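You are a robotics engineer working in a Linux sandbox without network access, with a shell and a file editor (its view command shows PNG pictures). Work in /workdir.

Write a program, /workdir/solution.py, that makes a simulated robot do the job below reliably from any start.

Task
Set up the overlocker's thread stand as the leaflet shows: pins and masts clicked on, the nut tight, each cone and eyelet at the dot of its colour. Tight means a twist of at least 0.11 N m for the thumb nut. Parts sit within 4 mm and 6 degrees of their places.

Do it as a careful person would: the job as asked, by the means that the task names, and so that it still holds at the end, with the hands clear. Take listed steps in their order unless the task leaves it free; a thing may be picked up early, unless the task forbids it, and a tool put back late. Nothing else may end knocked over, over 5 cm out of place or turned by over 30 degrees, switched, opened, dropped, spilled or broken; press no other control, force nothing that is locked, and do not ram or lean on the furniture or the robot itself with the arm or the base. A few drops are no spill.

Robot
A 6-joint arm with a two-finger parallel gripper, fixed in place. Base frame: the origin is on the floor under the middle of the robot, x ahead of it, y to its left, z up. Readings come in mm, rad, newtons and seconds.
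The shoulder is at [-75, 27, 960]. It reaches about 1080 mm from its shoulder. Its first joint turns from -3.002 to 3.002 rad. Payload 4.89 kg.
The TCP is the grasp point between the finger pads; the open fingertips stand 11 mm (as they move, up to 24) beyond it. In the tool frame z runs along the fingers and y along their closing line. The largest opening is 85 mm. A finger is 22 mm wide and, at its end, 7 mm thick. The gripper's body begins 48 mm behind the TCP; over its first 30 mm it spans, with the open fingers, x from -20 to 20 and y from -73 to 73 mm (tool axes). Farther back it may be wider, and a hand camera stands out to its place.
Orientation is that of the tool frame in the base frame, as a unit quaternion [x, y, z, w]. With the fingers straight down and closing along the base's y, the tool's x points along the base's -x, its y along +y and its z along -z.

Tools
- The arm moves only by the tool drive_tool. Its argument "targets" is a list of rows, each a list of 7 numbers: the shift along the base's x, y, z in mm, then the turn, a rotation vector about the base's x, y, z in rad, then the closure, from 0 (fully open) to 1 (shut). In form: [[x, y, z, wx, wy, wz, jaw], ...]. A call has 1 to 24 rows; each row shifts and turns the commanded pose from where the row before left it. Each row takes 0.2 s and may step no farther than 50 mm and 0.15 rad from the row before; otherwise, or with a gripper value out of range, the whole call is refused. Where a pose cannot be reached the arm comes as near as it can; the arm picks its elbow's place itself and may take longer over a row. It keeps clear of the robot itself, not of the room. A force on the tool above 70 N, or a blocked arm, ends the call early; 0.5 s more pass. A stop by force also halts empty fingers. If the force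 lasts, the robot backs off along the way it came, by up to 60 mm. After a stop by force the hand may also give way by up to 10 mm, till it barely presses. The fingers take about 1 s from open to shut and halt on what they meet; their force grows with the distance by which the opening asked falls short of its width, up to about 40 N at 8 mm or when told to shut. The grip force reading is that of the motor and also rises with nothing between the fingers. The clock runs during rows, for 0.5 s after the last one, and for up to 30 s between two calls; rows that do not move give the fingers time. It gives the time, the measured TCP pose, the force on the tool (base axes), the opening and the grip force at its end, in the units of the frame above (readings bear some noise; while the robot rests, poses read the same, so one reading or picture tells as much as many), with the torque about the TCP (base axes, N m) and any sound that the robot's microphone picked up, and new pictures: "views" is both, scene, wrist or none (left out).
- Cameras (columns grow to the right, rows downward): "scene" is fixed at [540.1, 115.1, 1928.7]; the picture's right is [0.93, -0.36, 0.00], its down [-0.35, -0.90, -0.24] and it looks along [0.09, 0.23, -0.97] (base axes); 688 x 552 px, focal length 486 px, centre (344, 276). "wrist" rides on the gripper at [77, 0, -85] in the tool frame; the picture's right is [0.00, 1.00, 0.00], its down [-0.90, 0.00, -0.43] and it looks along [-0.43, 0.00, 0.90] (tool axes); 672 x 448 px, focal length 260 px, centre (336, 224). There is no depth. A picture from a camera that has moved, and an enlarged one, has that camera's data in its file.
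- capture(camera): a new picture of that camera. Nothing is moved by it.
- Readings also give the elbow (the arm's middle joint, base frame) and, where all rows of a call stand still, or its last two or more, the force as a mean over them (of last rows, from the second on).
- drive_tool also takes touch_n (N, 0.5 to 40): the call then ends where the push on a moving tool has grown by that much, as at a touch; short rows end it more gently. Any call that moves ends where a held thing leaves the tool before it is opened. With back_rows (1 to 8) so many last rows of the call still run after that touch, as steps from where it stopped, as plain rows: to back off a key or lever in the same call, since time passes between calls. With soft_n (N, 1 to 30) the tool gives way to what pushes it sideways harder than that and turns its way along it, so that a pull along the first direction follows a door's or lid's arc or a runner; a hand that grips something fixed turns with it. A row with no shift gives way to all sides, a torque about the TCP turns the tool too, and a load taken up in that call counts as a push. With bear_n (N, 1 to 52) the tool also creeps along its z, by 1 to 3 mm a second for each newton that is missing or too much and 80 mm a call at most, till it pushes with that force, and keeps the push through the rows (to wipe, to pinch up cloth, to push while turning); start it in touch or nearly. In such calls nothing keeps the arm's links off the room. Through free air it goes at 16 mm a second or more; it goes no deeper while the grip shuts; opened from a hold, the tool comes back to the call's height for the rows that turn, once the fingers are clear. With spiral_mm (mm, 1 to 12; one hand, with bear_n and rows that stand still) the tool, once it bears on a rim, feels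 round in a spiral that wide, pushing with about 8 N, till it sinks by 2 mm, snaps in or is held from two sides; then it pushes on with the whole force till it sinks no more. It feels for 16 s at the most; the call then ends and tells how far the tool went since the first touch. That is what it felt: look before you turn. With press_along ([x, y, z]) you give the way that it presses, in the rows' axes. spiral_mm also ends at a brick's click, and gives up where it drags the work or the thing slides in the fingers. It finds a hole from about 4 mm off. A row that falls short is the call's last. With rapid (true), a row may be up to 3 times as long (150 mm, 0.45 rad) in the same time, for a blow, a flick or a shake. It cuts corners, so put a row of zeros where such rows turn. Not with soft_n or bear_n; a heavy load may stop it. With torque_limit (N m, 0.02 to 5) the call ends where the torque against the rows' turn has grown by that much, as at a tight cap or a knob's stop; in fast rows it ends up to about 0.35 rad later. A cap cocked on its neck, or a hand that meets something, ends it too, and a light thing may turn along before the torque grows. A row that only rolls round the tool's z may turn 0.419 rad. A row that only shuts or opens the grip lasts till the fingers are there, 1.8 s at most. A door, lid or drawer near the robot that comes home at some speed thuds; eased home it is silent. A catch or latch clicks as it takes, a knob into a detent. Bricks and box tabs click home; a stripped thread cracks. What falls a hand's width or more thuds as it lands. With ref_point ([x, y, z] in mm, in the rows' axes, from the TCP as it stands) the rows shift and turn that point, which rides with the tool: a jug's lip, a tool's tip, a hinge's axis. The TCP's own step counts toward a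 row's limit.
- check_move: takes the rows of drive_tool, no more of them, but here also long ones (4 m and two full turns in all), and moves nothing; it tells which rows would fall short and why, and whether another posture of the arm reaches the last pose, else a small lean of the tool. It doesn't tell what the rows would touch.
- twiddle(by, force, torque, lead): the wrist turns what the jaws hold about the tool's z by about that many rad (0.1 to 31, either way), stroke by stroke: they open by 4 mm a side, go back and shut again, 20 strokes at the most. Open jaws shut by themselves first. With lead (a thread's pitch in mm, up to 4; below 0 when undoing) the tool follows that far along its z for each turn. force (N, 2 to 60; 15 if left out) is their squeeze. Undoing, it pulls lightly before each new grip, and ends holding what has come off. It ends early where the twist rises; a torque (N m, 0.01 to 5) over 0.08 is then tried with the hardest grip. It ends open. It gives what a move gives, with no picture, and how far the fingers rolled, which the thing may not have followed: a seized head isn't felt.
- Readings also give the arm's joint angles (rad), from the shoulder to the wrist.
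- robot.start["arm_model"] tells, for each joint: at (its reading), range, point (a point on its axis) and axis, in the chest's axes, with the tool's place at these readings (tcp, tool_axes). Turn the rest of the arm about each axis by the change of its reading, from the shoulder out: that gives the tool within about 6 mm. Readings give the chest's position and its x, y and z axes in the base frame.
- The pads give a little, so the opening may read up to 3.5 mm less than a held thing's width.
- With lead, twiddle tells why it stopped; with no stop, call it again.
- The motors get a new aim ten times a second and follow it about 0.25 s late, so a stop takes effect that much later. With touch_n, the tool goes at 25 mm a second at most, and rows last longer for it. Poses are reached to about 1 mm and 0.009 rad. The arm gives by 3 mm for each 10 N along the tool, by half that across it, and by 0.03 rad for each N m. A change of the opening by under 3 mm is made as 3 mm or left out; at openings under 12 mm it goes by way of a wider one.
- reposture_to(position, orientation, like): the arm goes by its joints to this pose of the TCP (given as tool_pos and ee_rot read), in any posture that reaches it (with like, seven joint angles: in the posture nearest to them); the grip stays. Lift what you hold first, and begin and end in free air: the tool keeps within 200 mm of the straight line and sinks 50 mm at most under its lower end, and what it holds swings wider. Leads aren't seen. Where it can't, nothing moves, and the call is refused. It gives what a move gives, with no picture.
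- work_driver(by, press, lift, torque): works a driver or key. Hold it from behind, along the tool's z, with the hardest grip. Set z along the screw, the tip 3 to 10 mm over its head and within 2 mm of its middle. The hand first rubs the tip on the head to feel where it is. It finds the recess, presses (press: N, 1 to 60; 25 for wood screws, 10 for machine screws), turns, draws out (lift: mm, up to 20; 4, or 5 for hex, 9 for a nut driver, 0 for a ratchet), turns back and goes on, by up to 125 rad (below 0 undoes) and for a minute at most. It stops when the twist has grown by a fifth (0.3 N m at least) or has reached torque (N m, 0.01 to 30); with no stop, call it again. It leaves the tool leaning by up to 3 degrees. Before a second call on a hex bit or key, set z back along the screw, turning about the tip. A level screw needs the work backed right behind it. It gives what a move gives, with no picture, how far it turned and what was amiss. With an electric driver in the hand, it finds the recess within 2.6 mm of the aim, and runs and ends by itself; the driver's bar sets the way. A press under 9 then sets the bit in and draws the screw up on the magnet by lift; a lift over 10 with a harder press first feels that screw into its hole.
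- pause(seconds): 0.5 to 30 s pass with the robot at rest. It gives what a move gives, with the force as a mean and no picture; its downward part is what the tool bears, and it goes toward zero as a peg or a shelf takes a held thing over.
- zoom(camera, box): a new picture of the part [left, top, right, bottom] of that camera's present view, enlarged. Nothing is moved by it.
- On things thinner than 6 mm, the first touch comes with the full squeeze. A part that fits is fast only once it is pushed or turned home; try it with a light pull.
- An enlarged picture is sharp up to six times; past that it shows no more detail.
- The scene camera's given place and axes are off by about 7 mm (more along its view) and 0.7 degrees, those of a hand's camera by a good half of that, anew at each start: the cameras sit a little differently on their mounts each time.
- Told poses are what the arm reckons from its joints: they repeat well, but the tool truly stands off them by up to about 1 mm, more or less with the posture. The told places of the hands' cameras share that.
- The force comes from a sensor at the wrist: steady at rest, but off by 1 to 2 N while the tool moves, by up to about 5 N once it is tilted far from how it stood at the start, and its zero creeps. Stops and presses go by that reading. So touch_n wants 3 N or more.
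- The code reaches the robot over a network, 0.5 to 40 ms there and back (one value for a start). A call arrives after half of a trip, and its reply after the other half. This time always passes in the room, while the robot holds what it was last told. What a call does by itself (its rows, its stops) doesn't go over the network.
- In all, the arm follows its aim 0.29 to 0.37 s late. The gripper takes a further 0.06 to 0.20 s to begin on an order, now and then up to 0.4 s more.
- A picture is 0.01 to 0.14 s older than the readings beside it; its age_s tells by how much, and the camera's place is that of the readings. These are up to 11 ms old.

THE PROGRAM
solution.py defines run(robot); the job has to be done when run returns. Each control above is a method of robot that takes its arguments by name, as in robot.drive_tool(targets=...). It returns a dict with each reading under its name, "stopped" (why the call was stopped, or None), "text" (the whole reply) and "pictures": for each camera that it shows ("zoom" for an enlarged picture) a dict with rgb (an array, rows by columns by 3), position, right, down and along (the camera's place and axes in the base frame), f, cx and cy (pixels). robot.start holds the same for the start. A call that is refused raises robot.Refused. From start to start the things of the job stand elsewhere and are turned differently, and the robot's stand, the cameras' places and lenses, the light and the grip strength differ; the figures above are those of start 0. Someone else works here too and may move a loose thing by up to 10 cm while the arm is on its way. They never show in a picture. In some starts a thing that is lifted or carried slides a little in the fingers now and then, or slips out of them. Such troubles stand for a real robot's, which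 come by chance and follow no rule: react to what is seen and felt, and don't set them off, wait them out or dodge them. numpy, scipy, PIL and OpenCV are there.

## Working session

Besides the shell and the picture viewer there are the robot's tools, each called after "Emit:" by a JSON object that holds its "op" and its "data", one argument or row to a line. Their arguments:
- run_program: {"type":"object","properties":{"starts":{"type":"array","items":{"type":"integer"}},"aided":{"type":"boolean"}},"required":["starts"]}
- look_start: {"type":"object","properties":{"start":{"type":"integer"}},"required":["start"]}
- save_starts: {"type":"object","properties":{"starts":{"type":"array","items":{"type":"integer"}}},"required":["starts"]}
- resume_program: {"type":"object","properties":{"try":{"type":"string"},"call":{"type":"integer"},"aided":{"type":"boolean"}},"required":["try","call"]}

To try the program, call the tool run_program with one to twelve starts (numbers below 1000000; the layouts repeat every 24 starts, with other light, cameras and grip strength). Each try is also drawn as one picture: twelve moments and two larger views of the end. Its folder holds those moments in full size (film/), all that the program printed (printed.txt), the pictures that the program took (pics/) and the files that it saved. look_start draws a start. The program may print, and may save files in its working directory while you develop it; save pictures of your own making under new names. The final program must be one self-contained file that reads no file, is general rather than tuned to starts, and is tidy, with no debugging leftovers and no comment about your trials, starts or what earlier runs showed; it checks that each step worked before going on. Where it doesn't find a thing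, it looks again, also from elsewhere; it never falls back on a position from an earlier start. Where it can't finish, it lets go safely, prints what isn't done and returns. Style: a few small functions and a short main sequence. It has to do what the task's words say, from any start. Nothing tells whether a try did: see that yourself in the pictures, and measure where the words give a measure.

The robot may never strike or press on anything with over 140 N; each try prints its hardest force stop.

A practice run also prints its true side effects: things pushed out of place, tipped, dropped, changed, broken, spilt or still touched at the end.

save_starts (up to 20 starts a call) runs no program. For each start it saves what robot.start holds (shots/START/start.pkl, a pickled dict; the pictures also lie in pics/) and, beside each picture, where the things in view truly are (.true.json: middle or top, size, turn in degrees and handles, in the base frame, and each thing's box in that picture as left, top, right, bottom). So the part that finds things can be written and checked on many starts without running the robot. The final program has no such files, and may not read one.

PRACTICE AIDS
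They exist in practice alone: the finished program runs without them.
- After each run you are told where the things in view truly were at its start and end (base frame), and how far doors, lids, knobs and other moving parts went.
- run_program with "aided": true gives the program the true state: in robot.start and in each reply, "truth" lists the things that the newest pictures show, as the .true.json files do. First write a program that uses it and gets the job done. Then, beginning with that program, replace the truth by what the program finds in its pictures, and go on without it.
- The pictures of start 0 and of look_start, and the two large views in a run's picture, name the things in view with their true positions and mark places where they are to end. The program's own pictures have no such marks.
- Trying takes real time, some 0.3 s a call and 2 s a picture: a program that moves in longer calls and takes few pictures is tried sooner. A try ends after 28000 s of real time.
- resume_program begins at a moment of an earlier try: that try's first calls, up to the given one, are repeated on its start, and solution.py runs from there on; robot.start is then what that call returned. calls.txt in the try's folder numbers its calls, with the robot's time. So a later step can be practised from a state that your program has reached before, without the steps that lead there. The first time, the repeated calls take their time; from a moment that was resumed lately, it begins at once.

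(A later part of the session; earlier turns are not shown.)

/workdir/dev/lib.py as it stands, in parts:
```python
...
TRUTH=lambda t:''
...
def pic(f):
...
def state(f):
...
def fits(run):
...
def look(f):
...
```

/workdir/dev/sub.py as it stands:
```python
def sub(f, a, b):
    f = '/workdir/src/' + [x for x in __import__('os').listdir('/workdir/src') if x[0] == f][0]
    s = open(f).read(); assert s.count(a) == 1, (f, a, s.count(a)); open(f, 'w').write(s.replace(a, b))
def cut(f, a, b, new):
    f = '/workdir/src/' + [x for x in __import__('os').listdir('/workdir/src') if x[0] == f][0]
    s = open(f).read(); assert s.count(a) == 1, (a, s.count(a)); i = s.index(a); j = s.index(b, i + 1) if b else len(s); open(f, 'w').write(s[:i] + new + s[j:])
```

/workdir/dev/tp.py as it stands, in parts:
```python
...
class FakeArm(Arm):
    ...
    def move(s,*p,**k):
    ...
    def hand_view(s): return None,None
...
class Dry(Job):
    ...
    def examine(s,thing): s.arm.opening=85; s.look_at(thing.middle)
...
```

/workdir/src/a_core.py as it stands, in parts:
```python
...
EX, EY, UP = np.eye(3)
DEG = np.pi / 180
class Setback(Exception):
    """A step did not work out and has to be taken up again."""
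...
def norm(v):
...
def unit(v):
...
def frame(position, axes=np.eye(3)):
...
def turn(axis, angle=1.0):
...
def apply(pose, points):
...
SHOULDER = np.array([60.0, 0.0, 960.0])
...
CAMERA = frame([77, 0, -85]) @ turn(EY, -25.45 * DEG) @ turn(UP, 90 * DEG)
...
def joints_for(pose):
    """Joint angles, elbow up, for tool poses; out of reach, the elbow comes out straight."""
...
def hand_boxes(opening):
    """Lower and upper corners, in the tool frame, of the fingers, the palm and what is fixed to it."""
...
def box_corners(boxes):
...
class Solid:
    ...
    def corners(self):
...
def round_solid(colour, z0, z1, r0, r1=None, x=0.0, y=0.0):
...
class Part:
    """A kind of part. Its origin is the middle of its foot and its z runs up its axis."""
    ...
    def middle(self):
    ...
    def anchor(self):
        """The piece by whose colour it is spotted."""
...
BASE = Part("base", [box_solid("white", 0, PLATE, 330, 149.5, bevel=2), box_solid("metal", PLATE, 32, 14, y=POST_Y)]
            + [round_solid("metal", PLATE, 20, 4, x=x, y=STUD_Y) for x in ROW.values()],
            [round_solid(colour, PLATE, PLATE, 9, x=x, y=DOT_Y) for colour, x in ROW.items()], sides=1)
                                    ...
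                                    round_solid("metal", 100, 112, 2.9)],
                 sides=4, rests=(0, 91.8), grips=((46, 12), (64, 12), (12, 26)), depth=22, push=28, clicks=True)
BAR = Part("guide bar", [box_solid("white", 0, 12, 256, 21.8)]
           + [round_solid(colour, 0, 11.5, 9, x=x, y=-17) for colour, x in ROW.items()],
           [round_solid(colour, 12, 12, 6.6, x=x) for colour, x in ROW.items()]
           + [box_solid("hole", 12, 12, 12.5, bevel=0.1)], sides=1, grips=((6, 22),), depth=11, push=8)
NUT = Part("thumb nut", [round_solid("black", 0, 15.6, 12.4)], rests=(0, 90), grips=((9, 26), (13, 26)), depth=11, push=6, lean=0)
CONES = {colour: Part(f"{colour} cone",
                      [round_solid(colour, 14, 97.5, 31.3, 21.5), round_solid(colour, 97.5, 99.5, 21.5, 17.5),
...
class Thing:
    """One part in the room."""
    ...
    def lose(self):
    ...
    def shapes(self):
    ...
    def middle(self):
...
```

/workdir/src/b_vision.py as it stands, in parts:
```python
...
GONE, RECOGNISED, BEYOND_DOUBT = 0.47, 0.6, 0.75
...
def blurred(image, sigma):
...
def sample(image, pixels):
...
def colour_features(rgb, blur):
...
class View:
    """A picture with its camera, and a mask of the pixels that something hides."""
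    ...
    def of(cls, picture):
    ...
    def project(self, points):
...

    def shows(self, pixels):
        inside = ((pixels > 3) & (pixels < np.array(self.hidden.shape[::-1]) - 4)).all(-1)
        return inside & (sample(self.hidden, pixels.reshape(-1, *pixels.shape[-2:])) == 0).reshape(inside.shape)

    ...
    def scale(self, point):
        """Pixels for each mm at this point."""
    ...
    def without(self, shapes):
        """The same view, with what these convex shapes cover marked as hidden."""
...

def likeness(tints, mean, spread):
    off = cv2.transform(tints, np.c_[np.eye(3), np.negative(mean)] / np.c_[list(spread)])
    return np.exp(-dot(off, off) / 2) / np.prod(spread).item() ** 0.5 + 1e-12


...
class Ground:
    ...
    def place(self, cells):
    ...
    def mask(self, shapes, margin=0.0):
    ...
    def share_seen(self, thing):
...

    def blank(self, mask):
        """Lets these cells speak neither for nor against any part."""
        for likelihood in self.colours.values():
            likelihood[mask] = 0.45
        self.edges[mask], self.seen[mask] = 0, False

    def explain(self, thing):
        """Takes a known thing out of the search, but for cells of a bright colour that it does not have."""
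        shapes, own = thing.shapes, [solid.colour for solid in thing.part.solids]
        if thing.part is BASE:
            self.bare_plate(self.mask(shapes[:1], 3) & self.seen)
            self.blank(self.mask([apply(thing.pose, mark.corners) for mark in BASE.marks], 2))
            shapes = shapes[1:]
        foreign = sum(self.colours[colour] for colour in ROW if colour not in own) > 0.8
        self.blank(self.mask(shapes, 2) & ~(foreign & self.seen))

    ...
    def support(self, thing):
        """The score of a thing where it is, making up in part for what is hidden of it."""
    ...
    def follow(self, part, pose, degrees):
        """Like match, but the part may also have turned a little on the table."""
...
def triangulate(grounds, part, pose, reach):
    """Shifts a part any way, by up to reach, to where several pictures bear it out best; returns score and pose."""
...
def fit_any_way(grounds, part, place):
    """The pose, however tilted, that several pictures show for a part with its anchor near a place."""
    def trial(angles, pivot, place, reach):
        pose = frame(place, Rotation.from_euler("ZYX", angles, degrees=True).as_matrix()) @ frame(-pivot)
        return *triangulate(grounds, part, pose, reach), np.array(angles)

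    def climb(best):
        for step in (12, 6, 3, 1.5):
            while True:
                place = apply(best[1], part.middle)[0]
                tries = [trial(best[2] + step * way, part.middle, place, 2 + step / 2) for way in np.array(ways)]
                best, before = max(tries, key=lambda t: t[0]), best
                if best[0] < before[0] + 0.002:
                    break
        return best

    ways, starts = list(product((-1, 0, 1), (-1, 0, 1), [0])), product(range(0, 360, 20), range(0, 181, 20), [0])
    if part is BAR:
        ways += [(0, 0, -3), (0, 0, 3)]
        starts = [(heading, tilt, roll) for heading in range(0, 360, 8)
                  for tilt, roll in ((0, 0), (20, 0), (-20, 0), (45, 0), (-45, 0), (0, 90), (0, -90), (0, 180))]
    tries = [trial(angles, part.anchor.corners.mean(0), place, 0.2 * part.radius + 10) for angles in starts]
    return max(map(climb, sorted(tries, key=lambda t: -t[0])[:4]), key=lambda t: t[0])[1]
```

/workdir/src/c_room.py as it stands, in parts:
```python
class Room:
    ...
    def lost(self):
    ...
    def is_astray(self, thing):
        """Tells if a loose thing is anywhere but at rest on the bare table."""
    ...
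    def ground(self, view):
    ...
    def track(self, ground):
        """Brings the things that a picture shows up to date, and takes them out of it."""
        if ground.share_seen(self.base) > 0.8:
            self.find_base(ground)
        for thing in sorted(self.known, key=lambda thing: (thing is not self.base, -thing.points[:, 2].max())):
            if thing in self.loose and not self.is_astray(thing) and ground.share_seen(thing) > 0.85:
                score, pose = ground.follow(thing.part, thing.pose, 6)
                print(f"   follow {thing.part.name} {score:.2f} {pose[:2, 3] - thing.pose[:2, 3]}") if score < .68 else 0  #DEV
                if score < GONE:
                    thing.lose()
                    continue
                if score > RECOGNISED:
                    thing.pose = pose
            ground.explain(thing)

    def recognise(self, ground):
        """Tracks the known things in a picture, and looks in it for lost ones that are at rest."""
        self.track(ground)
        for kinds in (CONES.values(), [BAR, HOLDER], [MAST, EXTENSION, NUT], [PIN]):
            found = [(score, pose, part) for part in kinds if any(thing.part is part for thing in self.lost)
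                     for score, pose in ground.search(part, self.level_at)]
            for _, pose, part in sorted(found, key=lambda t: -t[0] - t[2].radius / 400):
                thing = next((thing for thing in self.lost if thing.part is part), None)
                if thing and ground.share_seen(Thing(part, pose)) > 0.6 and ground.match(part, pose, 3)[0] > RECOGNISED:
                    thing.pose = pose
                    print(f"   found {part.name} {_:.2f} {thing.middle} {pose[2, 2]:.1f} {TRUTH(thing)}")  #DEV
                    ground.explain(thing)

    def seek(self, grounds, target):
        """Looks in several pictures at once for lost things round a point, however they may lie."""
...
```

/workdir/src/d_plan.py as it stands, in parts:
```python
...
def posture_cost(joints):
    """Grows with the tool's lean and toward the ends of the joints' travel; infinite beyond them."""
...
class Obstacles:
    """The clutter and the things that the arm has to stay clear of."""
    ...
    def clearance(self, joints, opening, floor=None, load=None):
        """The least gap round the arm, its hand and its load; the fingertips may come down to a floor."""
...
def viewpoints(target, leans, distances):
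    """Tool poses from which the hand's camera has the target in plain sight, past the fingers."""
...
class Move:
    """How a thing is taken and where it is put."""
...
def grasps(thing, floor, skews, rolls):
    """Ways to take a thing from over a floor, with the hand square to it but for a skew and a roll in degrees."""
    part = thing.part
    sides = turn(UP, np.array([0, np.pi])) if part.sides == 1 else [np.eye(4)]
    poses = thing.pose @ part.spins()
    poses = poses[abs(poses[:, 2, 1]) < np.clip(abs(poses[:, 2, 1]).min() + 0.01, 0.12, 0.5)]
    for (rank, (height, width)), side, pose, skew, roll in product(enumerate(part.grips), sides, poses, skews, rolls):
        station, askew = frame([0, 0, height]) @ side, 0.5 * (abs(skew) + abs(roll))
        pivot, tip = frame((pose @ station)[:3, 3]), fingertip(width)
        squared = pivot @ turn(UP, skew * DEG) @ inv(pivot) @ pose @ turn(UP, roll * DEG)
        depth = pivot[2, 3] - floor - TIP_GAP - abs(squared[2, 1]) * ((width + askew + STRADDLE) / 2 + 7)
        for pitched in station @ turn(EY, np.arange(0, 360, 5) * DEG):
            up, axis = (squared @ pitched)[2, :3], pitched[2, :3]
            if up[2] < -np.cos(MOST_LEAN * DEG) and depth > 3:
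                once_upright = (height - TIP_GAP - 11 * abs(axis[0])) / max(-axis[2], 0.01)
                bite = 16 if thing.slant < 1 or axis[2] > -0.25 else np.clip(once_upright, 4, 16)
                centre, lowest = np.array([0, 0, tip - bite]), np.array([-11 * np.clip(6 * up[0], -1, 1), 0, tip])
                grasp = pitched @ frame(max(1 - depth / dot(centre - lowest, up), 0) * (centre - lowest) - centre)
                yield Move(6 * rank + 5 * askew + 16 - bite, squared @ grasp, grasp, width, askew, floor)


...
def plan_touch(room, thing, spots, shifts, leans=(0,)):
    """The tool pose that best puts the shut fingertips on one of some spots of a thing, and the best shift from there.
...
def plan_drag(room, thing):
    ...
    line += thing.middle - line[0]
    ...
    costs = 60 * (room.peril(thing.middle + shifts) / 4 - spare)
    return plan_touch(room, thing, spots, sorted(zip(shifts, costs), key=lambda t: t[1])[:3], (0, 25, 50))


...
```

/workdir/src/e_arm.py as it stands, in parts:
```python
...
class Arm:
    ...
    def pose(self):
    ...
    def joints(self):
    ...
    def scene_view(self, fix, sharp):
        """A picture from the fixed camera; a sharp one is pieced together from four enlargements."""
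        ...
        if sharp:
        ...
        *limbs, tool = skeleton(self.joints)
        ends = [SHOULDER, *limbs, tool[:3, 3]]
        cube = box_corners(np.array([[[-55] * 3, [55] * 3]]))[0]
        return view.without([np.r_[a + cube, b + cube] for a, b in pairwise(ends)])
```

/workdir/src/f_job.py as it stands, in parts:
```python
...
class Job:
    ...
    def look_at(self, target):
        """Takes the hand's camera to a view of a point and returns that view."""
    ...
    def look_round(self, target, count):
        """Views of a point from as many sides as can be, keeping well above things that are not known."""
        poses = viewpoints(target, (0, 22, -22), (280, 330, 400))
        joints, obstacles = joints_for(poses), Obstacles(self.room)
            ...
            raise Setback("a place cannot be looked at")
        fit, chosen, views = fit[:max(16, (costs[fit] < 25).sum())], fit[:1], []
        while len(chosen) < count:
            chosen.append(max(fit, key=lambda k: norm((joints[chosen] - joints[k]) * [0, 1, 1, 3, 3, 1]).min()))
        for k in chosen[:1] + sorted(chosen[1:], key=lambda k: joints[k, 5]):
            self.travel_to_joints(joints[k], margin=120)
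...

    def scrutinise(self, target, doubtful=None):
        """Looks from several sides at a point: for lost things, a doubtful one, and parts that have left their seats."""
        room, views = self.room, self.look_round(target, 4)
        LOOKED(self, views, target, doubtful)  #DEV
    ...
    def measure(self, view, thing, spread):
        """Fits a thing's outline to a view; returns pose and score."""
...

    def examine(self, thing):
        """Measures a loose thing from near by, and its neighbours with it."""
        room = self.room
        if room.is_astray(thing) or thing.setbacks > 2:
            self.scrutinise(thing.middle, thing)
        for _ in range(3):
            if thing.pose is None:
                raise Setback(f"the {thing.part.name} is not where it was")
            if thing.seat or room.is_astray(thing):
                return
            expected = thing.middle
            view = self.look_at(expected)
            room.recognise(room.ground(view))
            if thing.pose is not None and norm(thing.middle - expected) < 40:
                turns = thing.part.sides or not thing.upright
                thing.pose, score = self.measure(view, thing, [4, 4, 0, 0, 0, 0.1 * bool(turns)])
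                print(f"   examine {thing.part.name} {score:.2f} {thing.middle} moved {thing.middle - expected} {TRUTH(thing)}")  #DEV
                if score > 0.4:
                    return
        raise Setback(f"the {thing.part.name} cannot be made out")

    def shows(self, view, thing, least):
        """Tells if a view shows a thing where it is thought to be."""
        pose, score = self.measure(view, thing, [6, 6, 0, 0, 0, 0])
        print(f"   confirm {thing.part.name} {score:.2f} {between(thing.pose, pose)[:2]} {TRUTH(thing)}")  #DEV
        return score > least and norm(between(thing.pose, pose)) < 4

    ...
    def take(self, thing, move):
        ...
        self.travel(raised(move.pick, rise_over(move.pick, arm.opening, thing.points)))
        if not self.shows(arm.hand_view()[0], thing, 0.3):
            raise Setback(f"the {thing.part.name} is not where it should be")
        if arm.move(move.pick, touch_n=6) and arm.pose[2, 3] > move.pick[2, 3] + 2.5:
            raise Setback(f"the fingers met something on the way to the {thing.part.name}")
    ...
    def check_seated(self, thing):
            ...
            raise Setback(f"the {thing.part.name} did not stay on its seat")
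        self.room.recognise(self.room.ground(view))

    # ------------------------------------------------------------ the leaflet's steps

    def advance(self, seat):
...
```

```bash
cd /workdir && cat > /tmp/e4.py <<'EOF'
exec(open('/workdir/dev/sub.py').read())
sub('b','''            self.blank(self.mask([apply(thing.pose, mark.corners) for mark in BASE.marks], 2))
''','''            dots = self.mask([apply(thing.pose, mark.corners) for mark in BASE.marks], 2)
            self.blank(dots & (self.colours["white"] + self.colours["black"] < 0.6))
''')
EOF
python3 /tmp/e4.py; cat > /tmp/t4.py <<'EOF'
import sys
exec(open('/workdir/dev/lib.py').read())
true=None
for f in sys.argv[1:]:
    r,vs,st=look(f)
    if st['doubtful'] is not None: r.things[st['doubtful']].lose()
    t=r.lost[0]; t.elusive=True
    gs=[r.ground(v) for v in vs]
    for g in gs: r.track(g)
    if true is None:
        r.seek(gs,st['target']); true=t.pose; t.pose=None
        gs=[r.ground(v) for v in vs]
        for g in gs: r.track(g)
    s,p=triangulate(gs,t.part,true,5)
    T=Thing(t.part,p)
    print(f,'tri',s,[round(float(g.support(T)),2) for g in gs],[round(float(g.share_seen(T)),2) for g in gs],np.array([v.pose[:3,3]-T.middle for v in vs]).round().tolist())
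    r.seek(gs,st['target'])
EOF
python3 /tmp/t4.py runs/027_start31/look{98,114,314,468}.pkl | cut -c1-250
```

```text
   follow spool pin 0.62 [3.  1.5]
      sighting white [ 570.11 -340.82  773.57] 0.50
      fit spool pin 0.68 [ 575.71 -348.32  764.85]
      sighting white [ 560.11 -345.82  837.57] 0.38
      fit spool pin 0.69 [ 575.72 -348.53  766.62]
      sighting white [ 540.11 -305.82  749.57] 0.36
      fit spool pin 0.53 [ 547.86 -311.78  756.13]
      sighting white [ 540.11 -315.82  805.57] 0.25
      fit spool pin 0.68 [ 575.72 -347.37  767.3 ]
   sought spool pin 0.69 [ 555.21 -323.2   761.46] slant 99 
   settled [ 555.21 -323.2   762.18] slant 98 astray True seat False 
   follow spool pin 0.62 [0.29 1.1 ]
runs/027_start31/look98.pkl tri 0.6316802 [0.67, 0.68, 0.6, 0.67] [0.98, 0.96, 0.98, 0.97] [[-16.0, -41.0, 274.0], [-14.0, -15.0, 321.0], [185.0, -133.0, 277.0], [-32.0, -29.0, 321.0]]
      sighting white [ 570.11 -340.82  773.57] 0.50
      fit spool pin 0.68 [ 575.71 -348.32  764.85]
      sighting white [ 560.11 -345.82  837.57] 0.38
      fit spool pin 0.69 [ 575.72 -348.53  766.62]
      sighting white [ 540.11 -305.82  749.57] 0.36
      fit spool pin 0.53 [ 547.86 -311.78  756.13]
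      sighting white [ 540.11 -315.82  805.57] 0.25
      fit spool pin 0.68 [ 575.72 -347.37  767.3 ]
   sought spool pin 0.69 [ 555.21 -323.2   761.46] slant 99 
   settled [ 555.21 -323.2   762.18] slant 98 astray True seat False 
runs/027_start31/look114.pkl tri 0.5479995 [0.65, 0.6, 0.64, 0.64] [0.71, 0.72, 0.96, 0.75] [[10.0, -77.0, 295.0], [20.0, -58.0, 293.0], [187.0, -160.0, 257.0], [5.0, -71.0, 293.0]]
      sighting white [ 569.04 -341.97  773.57] 0.49
      fit spool pin 0.62 [ 571.56 -346.56  754.07]
      sighting white [ 569.04 -351.97  829.57] 0.38
      fit spool pin 0.55 [ 571.35 -354.99  809.71]
      sighting white [ 564.04 -711.97  757.57] 0.28
      fit spool pin 0.51 [ 584.89 -703.43  754.85]
      sighting white [ 544.04 -311.97  749.57] 0.24
      fit spool pin 0.44 [ 545.85 -314.46  756.92]
   sought spool pin 0.62 [ 572.38 -346.81  787.05] slant 1 
   settled [ 572.38 -346.81  786.57] slant 0 astray True seat False 
runs/027_start31/look314.pkl tri 0.54713583 [0.64, 0.63, 0.71, 0.6] [0.71, 0.96, 0.55, 0.96] [[19.0, -74.0, 304.0], [26.0, -56.0, 302.0], [195.0, -156.0, 265.0], [11.0, -69.0, 302.0]]
      sighting white [ 570.93 -338.41  765.57] 0.40
      fit spool pin 0.67 [ 574.6  -347.67  764.02]
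      sighting white [ 570.93 -348.41  813.57] 0.38
      fit spool pin 0.66 [ 566.7  -342.96  796.47]
      sighting white [ 570.93 -358.41  869.57] 0.35
      fit spool pin 0.54 [ 572.94 -345.12  754.9 ]
      sighting white [ 540.93 -308.41  749.57] 0.28
      fit spool pin 0.65 [ 566.03 -336.65  747.93]
   sought spool pin 0.67 [ 554.18 -322.46  758.01] slant 101 
   settled [ 554.18 -322.46  762.18] slant 98 astray True seat False 
runs/027_start31/look468.pkl tri 0.49556845 [0.61, 0.59, 0.72, 0.48] [0.71, 0.98, 0.53, 0.58] [[16.0, -81.0, 296.0], [23.0, -62.0, 293.0], [191.0, -163.0, 257.0], [9.0, -75.0, 293.0]]
      sighting white [ 567.96 -340.01  765.57] 0.39
      fit spool pin 0.52 [ 572.98 -342.83  756.67]
      sighting white [ 567.96 -350.01  813.57] 0.37
      fit spool pin 0.53 [ 573.63 -354.77  805.08]
      sighting white [ 567.96 -360.01  861.57] 0.33
      fit spool pin 0.51 [ 572.64 -343.08  757.46]
      sighting white [ 552.96 -720.01  757.57] 0.27
      fit spool pin 0.52 [ 518.11 -748.16  755.75]
   sought spool pin 0.53 [ 575.   -342.75  774.37] slant 159 
   settled [ 575.   -342.75  774.37] slant 159 astray True seat False 
```

```bash
cd /workdir && cat > /tmp/e5.py <<'EOF'
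exec(open('/workdir/dev/sub.py').read())
cut('b','''    ways, starts = list(product((-1, 0, 1)''', None, '''    ways = list(product((-1, 0, 1), (-1, 0, 1), [0]))
    starts = [(heading, tilt, 0) for tilt in range(0, 181, 20)
              for heading in range(0, 360 if tilt % 180 else 90 if part.sides else 1, 18)]
    if part is BAR:
        ways += [(0, 0, -3), (0, 0, 3)]
        starts = [(heading, tilt, roll) for heading in range(0, 360, 8)
                  for tilt, roll in ((0, 0), (20, 0), (-20, 0), (45, 0), (-45, 0), (0, 90), (0, -90), (0, 180))]
    tries = [trial(angles, part.anchor.corners.mean(0), place, 0.2 * part.radius + 10) for angles in starts]
    distinct = []
    for score, pose, angles in sorted(tries, key=lambda t: -t[0]):
        if len(distinct) < 4 and all(norm(pose[:3, 2] - other[:3, 2]) > 0.5 for _, other, _ in distinct):
            distinct.append((score, pose, angles))
    return max(map(climb, distinct), key=lambda t: t[0])[1]


''')
sub('f','''            chosen.append(max(fit, key=lambda k: norm((joints[chosen] - joints[k]) * [0, 1, 1, 3, 3, 1]).min()))
''','''            chosen.append(max(fit, key=lambda k: norm(traits[chosen] - traits[k]).min()))
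''')
sub('f','''        fit, chosen, views = fit[:max(16, (costs[fit] < 25).sum())], fit[:1], []
''','''        fit, chosen, views = fit[:max(24, (costs[fit] < 25).sum())], fit[:1], []
        traits = np.c_[unit((poses @ CAMERA)[:, :3, 3] - target), joints[:, 5] / 8]
''')
sub('f','self.look_round(target, 4)','self.look_round(target, 5)')
EOF
python3 /tmp/e5.py; tail -5 src/b_vision.py | cat -A | tail -4; python3 /tmp/t4.py runs/027_start31/look{98,114,314,468}.pkl | cut -c1-250 | grep -v sighting
```

```text
            distinct.append((score, pose, angles))$
    return max(map(climb, distinct), key=lambda t: t[0])[1]$
$
$
   follow spool pin 0.62 [3.  1.5]
      fit spool pin 0.69 [ 575.91 -347.47  765.15]
      fit spool pin 0.69 [ 575.98 -347.18  766.62]
      fit spool pin 0.68 [ 575.61 -347.15  768.05]
      fit spool pin 0.70 [ 575.88 -347.62  763.93]
   sought spool pin 0.70 [ 554.75 -322.87  758.48] slant 99 
   settled [ 554.75 -322.87  762.18] slant 99 astray True seat False 
   follow spool pin 0.62 [0.29 1.1 ]
runs/027_start31/look98.pkl tri 0.639228 [0.65, 0.69, 0.61, 0.68] [0.97, 0.96, 0.94, 0.97] [[-17.0, -41.0, 270.0], [-14.0, -15.0, 318.0], [184.0, -134.0, 274.0], [-32.0, -29.0, 318.0]]
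      fit spool pin 0.69 [ 575.91 -347.47  765.15]
      fit spool pin 0.69 [ 575.98 -347.18  766.62]
      fit spool pin 0.68 [ 575.61 -347.15  768.05]
      fit spool pin 0.70 [ 575.88 -347.62  763.93]
   sought spool pin 0.70 [ 554.75 -322.87  758.48] slant 99 
   settled [ 554.75 -322.87  762.18] slant 99 astray True seat False 
runs/027_start31/look114.pkl tri 0.5488233 [0.63, 0.59, 0.63, 0.69] [0.71, 0.72, 0.96, 0.72] [[11.0, -78.0, 295.0], [20.0, -59.0, 293.0], [188.0, -161.0, 257.0], [5.0, -71.0, 293.0]]
      fit spool pin 0.66 [ 575.9  -347.72  768.54]
      fit spool pin 0.68 [ 575.62 -347.37  765.14]
      fit spool pin 0.51 [ 584.29 -703.72  753.95]
      fit spool pin 0.67 [ 576.39 -347.37  768.23]
   sought spool pin 0.68 [ 554.54 -322.7   759.13] slant 100 
   settled [ 554.54 -322.7   762.18] slant 98 astray True seat False 
runs/027_start31/look314.pkl tri 0.5544884 [0.63, 0.62, 0.69, 0.6] [0.7, 0.96, 0.55, 0.96] [[19.0, -74.0, 300.0], [26.0, -56.0, 299.0], [195.0, -156.0, 262.0], [11.0, -69.0, 299.0]]
      fit spool pin 0.66 [ 576.12 -346.55  764.85]
      fit spool pin 0.66 [ 568.18 -342.47  795.11]
      fit spool pin 0.55 [ 572.71 -344.89  753.57]
      fit spool pin 0.66 [ 575.59 -347.78  765.71]
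   sought spool pin 0.66 [ 555.24 -322.65  759.14] slant 101 
   settled [ 555.24 -322.65  762.18] slant 98 astray True seat False 
runs/027_start31/look468.pkl tri 0.5038291 [0.62, 0.61, 0.74, 0.48] [0.71, 0.98, 0.53, 0.57] [[16.0, -82.0, 299.0], [24.0, -63.0, 296.0], [191.0, -164.0, 260.0], [9.0, -77.0, 297.0]]
      fit spool pin 0.67 [ 575.88 -347.03  767.37]
      fit spool pin 0.67 [ 575.91 -347.12  765.06]
      fit spool pin 0.52 [ 574.02 -353.57  807.99]
      fit spool pin 0.51 [ 583.24 -694.66  755.21]
   sought spool pin 0.67 [ 554.84 -322.45  759.04] slant 100 
   settled [ 554.84 -322.45  762.18] slant 98 astray True seat False 
```

```bash
cd /workdir && cat > /tmp/v3.py <<'EOF'
import sys
exec(open('/workdir/dev/lib.py').read())
ims=[]
for run in sys.argv[1:]:
    for d in fits(run):
        if d['part'] is NUT and d['spread'][0]==4:
            v,pose=d['view'],d['out'][0]
            t=min(d['truth'],key=lambda t:norm(np.array(t['centre'])-pose[:3,3])) if d['truth'] else {}
            a=np.linspace(0,2*np.pi,16,endpoint=False); ring=np.c_[np.cos(a),np.sin(a),0*a]
            L=np.log(blurred(v.rgb,0.5).mean(-1)+4)
            res=[]
            for z in (0,15.6):
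                val=lambda r:np.median(sample(L,v.project(apply(pose,ring*r+[0,0,z]))[None]))
                res.append(val(1)-val(7))
            print(run,d['call'],'tilt',t.get('tilt'),'believed',round(float(np.degrees(np.arccos(np.clip(pose[2,2],-1,1))))),'score',round(float(d['out'][1]),2),np.array(res))
            c=v.project(apply(pose,NUT.middle))[0].astype(int); ims.append(cv2.resize(np.uint8(np.clip(np.pad(v.rgb,((30,30),(30,30),(0,0)))[c[1]:c[1]+60,c[0]:c[0]+60,::-1]*1.6,0,255)),None,fx=2.5,fy=2.5,interpolation=cv2.INTER_CUBIC))
while len(ims)%9: ims.append(ims[0]*0)
cv2.imwrite('pics/m.png',np.vstack([np.hstack(ims[i:i+9]) for i in range(0,len(ims),9)]))
EOF
python3 /tmp/v3.py 027_start32 027_start27 027_start25 027_start26 026_start2 026_start5 026_start4 026_start8 026_start9 025_start1 025_start3 025_start6 025_start7
```

```text
027_start32 554 tilt 0 believed 0 score 0.96 [-0.  0.]
027_start32 629 tilt 180 believed 0 score 0.98 [-1.38 -1.42]
027_start32 669 tilt 180 believed 0 score 0.97 [-1.74 -2.22]
027_start32 719 tilt 180 believed 0 score 0.95 [-1.63 -2.36]
027_start27 327 tilt 0 believed 0 score 0.97 [-0.01  0.01]
027_start27 451 tilt 0 believed 0 score 0.97 [-0.   -0.01]
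027_start26 373 tilt 0 believed 0 score 0.96 [ 0. -0.]
027_start26 410 tilt 0 believed 0 score 0.96 [-0.01  0.  ]
026_start2 448 tilt 0 believed 0 score 0.96 [-0.01 -0.01]
026_start2 462 tilt 0 believed 0 score 0.97 [-0.    0.01]
026_start2 491 tilt 0 believed 0 score 0.96 [ 0.01 -0.  ]
026_start2 533 tilt 0 believed 0 score 0.96 [ 0.01 -0.  ]
026_start2 564 tilt 0 believed 0 score 0.94 [-0.  0.]
026_start5 451 tilt 0 believed 0 score 0.96 [-0.01 -0.01]
025_start1 397 tilt 0 believed 0 score 0.95 [-0.   -0.01]
025_start6 329 tilt 0 believed 0 score 0.92 [ 0.01 -0.01]
025_start7 387 tilt 0 believed 0 score 0.96 [-0.01 -0.01]
```

View /workdir/pics/m.png

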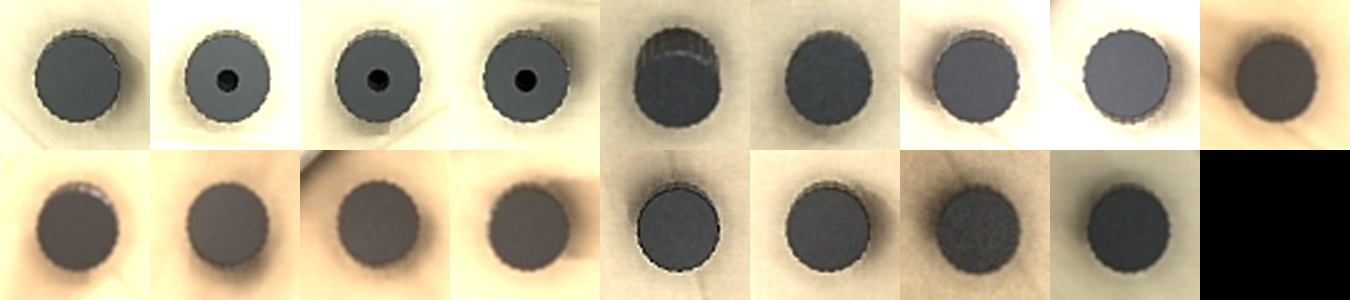

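```bash
cd /workdir && cat > /tmp/e6.py <<'EOF'
exec(open('/workdir/dev/sub.py').read())
sub('a','''NUT = Part("thumb nut", [round_solid("black", 0, 15.6, 12.4)], rests=(0, 90), grips=((9, 26), (13, 26)), depth=11, push=6, lean=0)''',
'''NUT = Part("thumb nut", [round_solid("black", 0, 15.6, 12.4)],
           rests=(0, 90, 180), grips=((9, 26), (13, 26), (3, 26)), depth=11, push=6, lean=0)''')
sub('a','''                 sides=4, rests=(0, 91.8), grips=((46, 12), (64, 12), (12, 26)), depth=22, push=28, clicks=True)''',
'''                 sides=4, rests=(0, 91.8), grips=((86, 22), (64, 12), (46, 12), (12, 26)),
                 depth=22, push=28, clicks=True)''')
sub('d','''                yield Move(6 * rank + 5 * askew + 16 - bite, squared @ grasp, grasp, width, askew, floor)''',
'''                cost = 6 * rank + 5 * askew + 16 - bite + max(part.middle[2] - 15 - height, 0)
                yield Move(cost, squared @ grasp, grasp, width, askew, floor)''')
sub('b','''def likeness(''','''def right_way_round(view, nut):
    """The nut's pose, turned over if the face that a view shows belies it: only its foot has a bore."""
    facing = unit(view.pose[:3, 3] - nut.middle) @ nut.pose[:3, 2]
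    face = nut.pose @ frame(NUT.middle * (1 + np.sign(facing)))
    rings = np.multiply.outer([1, 7], turn(UP, np.arange(12) * 30 * DEG)[:, :3, 0])
    inner, outer = np.median(sample(colour_features(view.rgb, 0.5), view.project(apply(face, rings)))[..., 0], 1)
    if abs(facing) > 0.5 and (inner < outer - 0.3) == (facing > 0):
        return nut.pose @ frame(2 * NUT.middle) @ turn(EY, np.pi)
    return nut.pose


def likeness(''')
cut('f','''    def examine(self, thing):''','''    def shows(self''','''    def examine(self, thing):
        """Measures a loose thing from near by, and its neighbours with it; from several sides if one will not do."""
        room, in_doubt = self.room, self.room.is_astray(thing) or thing.setbacks > 2
        for _ in range(3):
            if in_doubt:
                self.scrutinise(thing.middle, thing)
            if thing.pose is None:
                raise Setback(f"the {thing.part.name} is not where it was")
            if thing.seat or room.is_astray(thing):
                return
            expected, in_doubt = thing.middle, False
            view = self.look_at(expected)
            room.recognise(room.ground(view))
            if thing.pose is not None and norm(thing.middle - expected) < 40:
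                turns = thing.part.sides or not thing.upright
                pose, score = self.measure(view, thing, [4, 4, 0, 0, 0, 0.1 * bool(turns)])
                print(f"   examine {thing.part.name} {score:.2f} {thing.middle} moved {thing.middle - expected} {TRUTH(thing)}")  #DEV
                in_doubt = score < 0.5
                if not in_doubt:
                    thing.pose = pose
                    if thing.part is NUT:
                        thing.pose = right_way_round(view, thing)
                    return
        raise Setback(f"the {thing.part.name} cannot be made out")

''')
EOF
python3 /tmp/e6.py; grep -h "examine" runs/02[567]*/printed.txt | awk '{for(i=1;i<=NF;i++) if($i ~ /^[-]?[01]\.[0-9][0-9]$/){print $2,$3,$i;break}}' | awk '{k=$1" "$2; if($3<0.66) print k,$3}' | sort | uniq -c | head -50
cat > /tmp/t5.py <<'EOF'
exec(open('/workdir/dev/lib.py').read())
import collections
S=collections.defaultdict(list)
for run in sorted(glob.glob('runs/02[67]*')):
    sts=sorted(glob.glob(run+'/state*.pkl'),key=lambda f:int(f.split('state')[1][:-4]))
    if len(sts)<2: continue
    r,st=state(sts[1]); fs=sorted(glob.glob(run+'/pics/*scene.png'),key=lambda f:int(os.path.basename(f).split('_')[0]))
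    z=int(os.path.basename(sorted(glob.glob(run+'/pics/*zoom.png'))[0]).split('_')[0])
    f=[f for f in fs if int(os.path.basename(f).split('_')[0])<=z][-1]
    v=View.of(pic(f)); v.pose=r.scene_fix@v.pose
    t0=time.time(); g=r.ground(v); g.explain(r.base)
    for t in r.loose:
        s,p=g.follow(t.part,t.pose,6); m=g.mask([apply(t.pose,t.part.solids[0].corners)]); 
        S[t.part.name].append((s,norm((p-t.pose)[:3,3]),g.colours['wood'][m].mean()))
    print(run,time.time()-t0)
for k,v in S.items(): v=np.array(v); print(k,np.sort(v[:,0])[:5],np.sort(v[:,1])[-3:],np.sort(v[:,2])[-4:])
EOF
python3 /tmp/t5.py | tail -14
```

```text
      1 cone holder 0.28
      1 cone holder 0.45
      1 spool pin 0.09
      3 spool pin 0.22
      2 spool pin 0.23
      1 spool pin 0.25
      1 spool pin 0.43
runs/027_start32 0.5675506591796875
runs/027_start33 0.639535665512085
runs/027_start34 0.5840442180633545
runs/027_start35 0.5864095687866211
spool pin [0.7  0.72 0.72 0.74 0.75] [2.7  2.89 3.12] [0.24 0.26 0.27 0.35]
cone holder [0.84 0.85 0.85 0.85 0.86] [1.5  1.5  2.12] [0.1 0.1 0.1 0.1]
long mast [0.76 0.77 0.77 0.79 0.79] [2.17 2.17 2.25] [0.07 0.08 0.09 0.09]
mast extension [0.69 0.76 0.77 0.78 0.78] [0. 0. 0.] [0.22 0.23 0.28 0.28]
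guide bar [0.61 0.61 0.62 0.62 0.64] [1.5 1.5 1.5] [0.03 0.03 0.05 0.06]
thumb nut [0.84 0.84 0.86 0.86 0.86] [1.5 1.5 1.5] [0.17 0.17 0.2  0.21]
yellow cone [0.64 0.73 0.73 0.76 0.77] [3.35 3.35 4.74] [0.05 0.05 0.05 0.06]
green cone [0.79 0.79 0.79 0.81 0.81] [1.5  2.12 2.12] [0.02 0.02 0.02 0.03]
red cone [0.74 0.75 0.78 0.78 0.78] [2.12 3.   3.  ] [0.02 0.02 0.02 0.02]
blue cone [0.8  0.8  0.82 0.83 0.84] [2.12 2.12 2.12] [0.   0.01 0.01 0.01]
```

```bash
cd /workdir && cat > /tmp/e7.py <<'EOF'
exec(open('/workdir/dev/sub.py').read())
sub('b','''    def blank(self, mask):''','''    def share_bare(self, thing):
        """How much of a thing's main piece is seen to be bare ground instead."""
        cells = self.mask(thing.shapes[:1])
        return self.colours["wood"][cells & self.seen].sum() / max(cells.sum(), 1)

    def blank(self, mask):''')
cut('c','''            if thing in self.loose and not self.is_astray(thing) and''','''    def recognise''','''            if thing in self.loose and not self.is_astray(thing):
                self.update(ground, thing)
            if thing.pose is not None:
                ground.explain(thing)

    def update(self, ground, thing):
        """Follows a loose thing that has shifted, and counts it as lost where the table shows in its place."""
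        bare = ground.share_bare(thing)
        score, pose = ground.follow(thing.part, thing.pose, 6) if ground.share_seen(thing) > 0.85 else (GONE, None)
        print(f"   follow {thing.part.name} {score:.2f} bare {bare:.2f}") if score < .6 and score != GONE or bare > .4 else 0  #DEV
        if score > RECOGNISED:
            if norm(apply(pose, thing.part.points) - thing.points).max() * ground.view.scale(thing.middle) > 1.5:
                thing.pose = pose
        elif bare > (0.15 if score < GONE else 0.55):
            thing.lose()

''')
sub('e','''        ends = [SHOULDER, *limbs, tool[:3, 3]]
''','''        ends = [SHOULDER, *limbs, tool[:3, 3] - 100 * tool[:3, 2]]
''')
sub('e','''        return view.without([np.r_[a + cube, b + cube] for a, b in pairwise(ends)])''',
'''        hand = apply(tool, box_corners(hand_boxes(self.width) + [[-10], [10]]))
        return view.without([*hand, *(np.r_[a + cube, b + cube] for a, b in pairwise(ends))])''')
sub('f','''    def scrutinise(self''','''    def glance(self, *views):
        """Sees from where the arm is that the loose things have stayed in their places; tells if they have."""
        lost = self.room.lost
        for view in (self.arm.scene_view(self.room.scene_fix, sharp=False), *views):
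            self.room.track(self.room.ground(view))
        return self.room.lost == lost

    def scrutinise(self''')
sub('f','''        if not self.shows(arm.hand_view()[0], thing, 0.3):
            raise Setback(f"the {thing.part.name} is not where it should be")
''','''        view = arm.hand_view()[0]
        if not self.shows(view, thing, 0.3):
            raise Setback(f"the {thing.part.name} is not where it should be")
        if not self.glance(view):
            raise Setback("something has been moved")
''')
sub('f','''        self.room.recognise(self.room.ground(view))

    # ----''','''        self.room.recognise(self.room.ground(view))
        self.glance()

    # ----''')
EOF
python3 /tmp/e7.py; cat dev/tp.py dev/trest.py
```

```text
exec(open('/workdir/dev/lib.py').read())
def room_of(s):
    f=f'dev/room{s}.pkl'
    if not os.path.exists(f):
        L=pickle.load(open(f'runs/007_start{s}/log.pkl','rb')); GT=pickle.load(open('dev/gt7.pkl','rb'))
        full=L[1][1]['pictures']['scene']; t=[r['pictures']['zoom'] for k,r in L if k=='tile']
        big=cv2.resize(full['rgb'],None,fx=2,fy=2); q=[big[y:y+552,x:x+688] for x in (0,688) for y in (0,552)]
        ims=[a['rgb']*(blurred(b,8)+4)/(blurred(a['rgb'],8)+4) for a,b in zip(t,q)]
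        v=View.of(dict(t[0],rgb=np.hstack([np.vstack(ims[:2]),np.vstack(ims[2:])]))); v.pose=v.pose@twist(GT[s][0])
        r=Room(View.of(full)); t0=time.time(); g=r.ground(v); r.find_base(g); r.recognise(g); r.map_table(g); print('survey',time.time()-t0)
        pickle.dump((dict((k,x) for k,x in vars(r).items() if k not in('things','base')),r.base.pose,[t.pose for t in r.things]),open(f,'wb'))
    d,b,ps=pickle.load(open(f,'rb')); r=Room.__new__(Room); vars(r).update(d); r.base=Thing(BASE,b)
    r.things=[Thing(seat.part,p) for seat,p in zip([x for st in LEAFLET for x in st],ps)]
    return r
TRACKS=[]
class FakeArm(Arm):
    def __init__(s): s.j=np.array([1.5,-.08,2.03,1.95,1.57,0]); s.opening=s.w=85.; s.rows=0; s.sounds=''; s.unclicked=False
    joints=property(lambda s:s.j); width=property(lambda s:s.w); pose=property(lambda s:skeleton(s.j)[-1])
    def drive(s,rows,**k): s.rows+=len(rows)
    def follow(s,path,strides):
        j=s.j; s.j=j; p=s.pose
        try: Arm.follow(s,path,strides)
        except Setback: pass
        s.j=path[-1]
        if s.job.held: TRACKS.append(apply(skeleton(path)[-1]@s.job.hold,s.job.held.part.middle)[:,0])
    def move(s,*p,**k):
        Arm.move(s,*p,**k); s.j=joints_for(p[-1])
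    def hand_view(s): return None,None
    class robot: Refused=KeyError
class Dry(Job):
    def __init__(s,room): s.room=room; s.arm=FakeArm(); s.arm.job=s; s.held=None; s.has_bearings=True; s.missing=set()
    def examine(s,thing): s.arm.opening=85; s.look_at(thing.middle)
    def take(s,thing,m):
        s.arm.opening=m.width+m.askew+STRADDLE; s.travel(raised(m.pick,rise_over(m.pick,s.arm.opening,thing.points)))
        s.held,s.hold,s.arm.w=thing,inv(m.grasp),m.width; s.arm.j=joints_for(m.pick); s.lift()
    def put(s,goal):
        t=s.held; t.pose=goal; s.held=None; tool=goal@inv(s.hold)
        s.arm.opening=s.arm.width+RELEASE; s.arm.j=joints_for(raised(tool,rise_over(tool,s.arm.opening,t.points))); return t
    def set_down(s,goal): s.travel(raised(goal,25)@inv(s.hold)); s.put(goal)
    def put_on(s,seat,goal):
        w=s.approach(seat,raised(goal,s.room.seat_pose(seat)[2,3]+seat.part.depth+HOVER-goal[2,3])@inv(s.hold)); t=s.put(goal); t.seat=seat; t.pose=s.room.seat_pose(seat)
        if w is not None: s.arm.j=w[-1]
        s.look_at(t.middle)
    def search(s,p): raise Setback('lost')
def SETBACK(j): raise SystemExit
if __name__=='__main__':
  for s in map(int,sys.argv[1:]):
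    job=Dry(room_of(s)); t0=time.time(); print('== start',s,len(job.room.clutter),len(job.room.spots)); TRACKS.clear()
    pts=np.concatenate([t.points for t in job.room.known])
    try:
        while job.room.open_seats and job.fill(job.room.open_seats[0]): pass
        job.park()
    except SystemExit: print('FAILED')
    print('time',time.time()-t0,'rows',job.arm.rows)
    im=np.full((900,1000,3),255,np.uint8); c=job.room.base.middle[:2]; P=lambda p:tuple(np.int32((p[:2]-c)*[.8,-.8]+[500,450]).tolist())
    for p in job.room.spots: cv2.circle(im,P(p),2,(200,230,250),-1)
    for p in pts[::2]: cv2.circle(im,P(p),1,(150,150,150),-1)
    for tr in TRACKS:
        for a,b in pairwise(tr): h=np.clip((a[2]-780)/200,0,1); cv2.line(im,P(a),P(b),(int(255*(1-h)),0,int(255*h)),2)
    cv2.imwrite(f'pics/t{s}.png',im)
# dry test: every part in every rest pose at several places
exec(open('/workdir/dev/tp.py').read().split("if __name__")[0])
import io, contextlib
names=sys.argv[2].split(',') if len(sys.argv)>2 else None
rng=np.random.default_rng(int(sys.argv[1]))
def prepared(s,name):
    r=room_of(s)
    seats=[x for st in LEAFLET for x in st]
    k=max(i for i,x in enumerate(seats) if x.part.name==name)
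    for t,x in list(zip(r.things,seats))[:k]: t.seat=x; t.pose=r.seat_pose(x)
    return r,r.things[k],seats[k]
for part in [PIN,HOLDER,MAST,EXTENSION,NUT,CONES['red'],BAR]:
  if names and part.name.split()[-1] not in names: continue
  for tilt in part.rests:
    res=[]
    for n in range(6):
        s=[1,2,3,8,9,11][n]
        r,t,seat=prepared(s,part.name); near=n%2
        for _ in range(5000):
            p=(r.base.pose[:3,3]+np.r_[rng.uniform(-220,220,2),0]) if near else r.spots[rng.integers(len(r.spots))]
            t.pose=frame(p*[1,1,0])@turn(UP,rng.uniform(0,7))@part.resting(tilt,r.level_at(p))
            off=r.off_plate(t.points)
            others=np.concatenate([o.points for o in r.known if o not in (t,r.base)]+[apply(r.base.pose,np.concatenate([x.surface() for x in BASE.solids[1:]]))])
            if (off.min()>1 or off.max()==0) and cKDTree(others[:,:2]).query(t.points[:,:2])[0].min()>4 and norm((p-SHOULDER)[:2])<950: break
        job=Dry(r); out=io.StringIO(); t0=time.time(); ok=False; pose0=t.pose
        with contextlib.redirect_stdout(out):
            try:
                for m in range(7):
                    job.advance(seat)
                    if t.seat: ok=True; break
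            except Setback as e: print('   setback',e)
        L=out.getvalue().splitlines()
        steps=''.join('S' if 'seat True' in l else 'U' if ' up 1 ' in l else 'L' for l in L if 'plan ' in l)
        res.append(f"{'ok' if ok else 'FAIL'}:{steps}({time.time()-t0:.0f}s)")
        if not ok: print('   ',part.name,tilt,s,'near' if near else '',inv(r.base.pose)@pose0[:,3],'dist',norm((pose0[:3,3]-SHOULDER)[:2]),[l for l in L if 'setback' in l]); pickle.dump((s,part.name,pose0),open(f'/tmp/fail_{part.name.split()[-1]}_{tilt}_{s}.pkl','wb'))
    print(part.name,tilt,' '.join(res),flush=True)
```

```bash
cd /workdir && cat > /tmp/e8.py <<'EOF'
exec(open('/workdir/dev/sub.py').read())
cut('f','''    def glance(self''','''    def scrutinise(self''','''    def glance(self):
        """Sees, with both cameras and from where the arm is, that nothing has been moved; returns the hand's view."""
        room, lost = self.room, self.room.lost
        room.track(room.ground(self.arm.scene_view(room.scene_fix, sharp=False)))
        view = self.arm.hand_view()[0]
        room.track(room.ground(view))
        if room.lost != lost:
            raise Setback("something has been moved")
        return view

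''')
cut('f','''        view = arm.hand_view()[0]
        if not self.shows(view, thing, 0.3):''','''        if arm.move(move.pick''','''        expected = thing.pose
        view, thing.pose = self.glance(), expected
        if not self.shows(view, thing, 0.3):
            raise Setback(f"the {thing.part.name} is not where it should be")
''')
sub('f','''        self.room.recognise(self.room.ground(view))
        self.glance()
''','''        self.room.recognise(self.room.ground(view))
        self.room.track(self.room.ground(self.arm.scene_view(self.room.scene_fix, sharp=False)))
''')
EOF
python3 /tmp/e8.py; tail -32 runs/027_start26/printed.txt | cut -c1-170; cat > /tmp/t6.py <<'EOF'
exec(open('/workdir/dev/tp.py').read().split("if __name__")[0])
r,st=state('runs/027_start26/state538.pkl')
t=[t for t in r.loose if 'yellow' in t.part.name][0]; print(t.middle,norm((t.middle-SHOULDER)[:2]),t.pose[:3,2],unit((t.middle-SHOULDER)*[1,1,0]))
print('clutter',norm(r.clutter-t.middle).min())
ob=Obstacles(r)
for lean in (0,20,-20,40,-40,55,-55,-70):
  for d in (210,260,330,400):
    P=viewpoints(t.middle,(lean,),(d,)); J=joints_for(P); c=posture_cost(J); ok=np.isfinite(c)
    if ok.any(): print(lean,d,ok.sum(),c.min().round(),[int(ob.clearance(j,85)) for j in J[ok]],(P[ok,2,3]-r.level).round()[:1])
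for lean in (25,50,60,70,80):
    try: print(lean,plan_touch(r,t,[t.middle+27*UP],[(-45*unit((t.middle-SHOULDER)*[1,1,0]),0)],(lean,))[0][:3,2])
    except Setback as e: print(lean,e)
EOF
python3 /tmp/t6.py
```

```text
   last: 2.00 times; it has an f, cx and cy of its own
   look round [591.27 577.95 757.07] call 568
      on seat thumb nut [0.93]
      on seat cone holder [0.88 0.93]
      on seat cone holder []
      on seat cone holder [0.93]
      on seat cone holder [0.92 0.93]
@call 574 clock 1276.2 real 2626 cpu 348
Setback: a place cannot be looked at.
   last: 2.00 times; it has an f, cx and cy of its own
   look round [591.27 577.95 757.07] call 585
   follow yellow cone 0.62 [-6.02 -4.14]
   follow green cone 0.64 [-1.5  0. ]
      on seat thumb nut [0.93]
      on seat cone holder [0.89 0.92]
      on seat cone holder []
      on seat cone holder [0.93]
      on seat cone holder [0.93 0.93]
@call 591 clock 1312.4 real 2683 cpu 355
Setback: a place cannot be looked at.
   last: 2.00 times; it has an f, cx and cy of its own
   look round [591.27 577.95 757.07] call 602
      on seat thumb nut [0.93]
      on seat cone holder [0.87 0.93]
      on seat cone holder []
      on seat cone holder [0.92]
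      on seat cone holder [0.92 0.95 0.93]
@call 608 clock 1350.1 real 2733 cpu 364
Setback: a place cannot be looked at.
   last: 2.00 times; it has an f, cx and cy of its own
Not done: yellow cone not on, green cone not on, red cone not on, blue cone not on.
end calls 609 real 2734 cpu 364
[702.99 859.79 767.41] 1073.62778483593 [-0.61  0.78 -0.12] [ 0.6  0.8 -0. ]
clutter 114.99551779298204
20 260 1 39.0 [25] [176.]
40 210 4 23.0 [7, -46, -36, -14] [94.]
40 260 4 22.0 [25, -3, -13, -9] [137.]
40 330 4 22.0 [25, 22, 4, 0] [198.]
40 400 4 22.0 [25, 25, 25, 7] [259.]
-40 210 3 20.0 [2, -13, -1] [145.]
-40 260 4 20.0 [25, 25, 25, 9] [177.]
-40 330 5 20.0 [25, 25, 25, 6, 25] [222.]
-40 400 5 20.0 [25, 25, 25, 25, 16] [267.]
55 210 4 40.0 [-30, 0, -43, 0] [64.]
55 260 5 40.0 [0, 6, -1, -38, 8] [99.]
55 330 5 40.0 [25, 25, 3, -38, 0] [149.]
55 400 5 40.0 [25, 25, 7, -2, 0] [198.]
-55 210 5 38.0 [0, -16, -36, -39, -23] [129.]
-55 260 5 38.0 [25, -11, -46, -45, -17] [150.]
-55 330 6 38.0 [25, 25, 9, -7, -10, 0] [179.]
-55 400 6 38.0 [25, 25, 25, 7, 0, 0] [208.]
-70 210 5 61.0 [-46, -22, -9, -40, 12] [105.]
-70 260 5 61.0 [-45, -24, -22, -27, 2] [114.]
-70 330 6 61.0 [13, -1, 3, 2, -28, 0] [126.]
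-70 400 6 61.0 [0, 21, 23, 2, 0, 9] [138.]
25 the fingers cannot get at the yellow cone
50 the fingers cannot get at the yellow cone
60 the fingers cannot get at the yellow cone
70 the fingers cannot get at the yellow cone
80 the fingers cannot get at the yellow cone
```

```bash
cd /workdir && cat > /tmp/e9.py <<'EOF'
exec(open('/workdir/dev/sub.py').read())
sub('f','''        poses = viewpoints(target, (0, 22, -22), (280, 330, 400))''','''        poses = viewpoints(target, (0, 22, -22, 40, -40), (280, 330, 400))''')
sub('f','''fit[:max(24, (costs[fit] < 25).sum())]''','''fit[:max(24, (costs[fit] < 19).sum())]''')
sub('d','''[:3], (0, 25, 50))''','''[:3], (0, 25, 50, 65))''')
EOF
python3 /tmp/e9.py; (python3 dev/trest.py 1 nut,extension 2>&1 | cut -c1-200) & (for s in 1 10 11; do python3 dev/tp.py $s | grep -E "extension|time|FAIL|Setback"; done | cut -c1-200); wait
```

```text
   plan mast extension cost 12 w 22 askew 0.0 up 1 seat True lean 20->20 q [-0.04  1.26  0.44  1.96  1.33 -0.75] -> [0.5  0.61 1.39 2.36 1.59 0.04]
time 136.2568323612213 rows 1146
   plan mast extension cost 1 w 22 askew 0.0 up 1 seat True lean 0->0 q [-0.03  0.98  0.9   1.88  1.57  0.11] -> [ 0.34  0.62  1.26  1.87  1.57 -0.5 ]
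time 143.37724709510803 rows 1050
Still running in the background as job /tmp/bash_jobs.1000/28d3419da54d (pid 6948).Traceback (most recent call last):
  File "/workdir/dev/tp.py", line 48, in <module>
    job=Dry(room_of(s)); t0=time.time(); print('== start',s,len(job.room.clutter),len(job.room.spots)); TRACKS.clear()
            ~~~~~~~^^^
  File "/workdir/dev/tp.py", line 5, in room_of
    L=pickle.load(open(f'runs/007_start{s}/log.pkl','rb')); GT=pickle.load(open('dev/gt7.pkl','rb'))
                  ~~~~^^^^^^^^^^^^^^^^^^^^^^^^^^^^^^^^^^^
FileNotFoundError: [Errno 2] No such file or directory: 'runs/007_start10/log.pkl'
```

```bash
cd /workdir; cat /tmp/bash_jobs.1000/28d3419da54d/stdout | cut -c1-200; cat /tmp/bash_jobs.1000/28d3419da54d/rc; ps aux | grep -c trest; ps aux | grep python | cut -c1-150
```

```text
   plan mast extension cost 12 w 22 askew 0.0 up 1 seat True lean 20->20 q [-0.04  1.26  0.44  1.96  1.33 -0.75] -> [0.5  0.61 1.39 2.36 1.59 0.04]
time 136.2568323612213 rows 1146
   plan mast extension cost 1 w 22 askew 0.0 up 1 seat True lean 0->0 q [-0.03  0.98  0.9   1.88  1.57  0.11] -> [ 0.34  0.62  1.26  1.87  1.57 -0.5 ]
time 143.37724709510803 rows 1050
mast extension 0 ok:S(1s) ok:S(1s) ok:S(2s) ok:S(2s) ok:S(3s) ok:S(2s)
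mast extension 91.8 ok:US(4s) ok:US(3s) ok:LUS(5s) ok:US(9s) ok:US(4s) ok:US(5s)
    thumb nut 0 1  [186.35 -52.02   0.     1.  ] dist 943.4586459926956 ['   setback the fingers cannot get at the thumb nut']
thumb nut 0 FAIL:(2s) ok:S(6s) ok:S(6s) ok:US(12s) ok:S(6s) ok:S(4s)
thumb nut 90 ok:LUS(9s) ok:LUS(9s) ok:LUS(8s) ok:US(11s) ok:US(7s) ok:US(9s)
    thumb nut 180 1  [276.02 277.86  15.6    1.  ] dist 701.751436537867 ['   setback the fingertips met nothing']
    thumb nut 180 2 near [ -36.37 -106.17   15.6     1.  ] dist 831.295766711859 ['   setback the fingertips met nothing']
    thumb nut 180 3  [-244.84 -326.95   15.6     1.  ] dist 713.584098256373 ['   setback the fingertips met nothing']
    thumb nut 180 8 near [ 37.73 -61.57  27.6    1.  ] dist 579.0641178938267 ['   setback the fingertips met nothing']
    thumb nut 180 9  [ 262.27 -531.51   15.6     1.  ] dist 740.0691210146441 ['   setback the fingertips met nothing']
    thumb nut 180 11 near [  46.31 -211.11   15.6     1.  ] dist 512.2297691001551 ['   setback the fingertips met nothing']
thumb nut 180 FAIL:(322s) FAIL:(196s) FAIL:(53s) FAIL:(60s) FAIL:(47s) FAIL:(57s)
0
1
agent     7111  0.0  0.0   4320  2656 ?        S    17:53   0:00 grep python
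```

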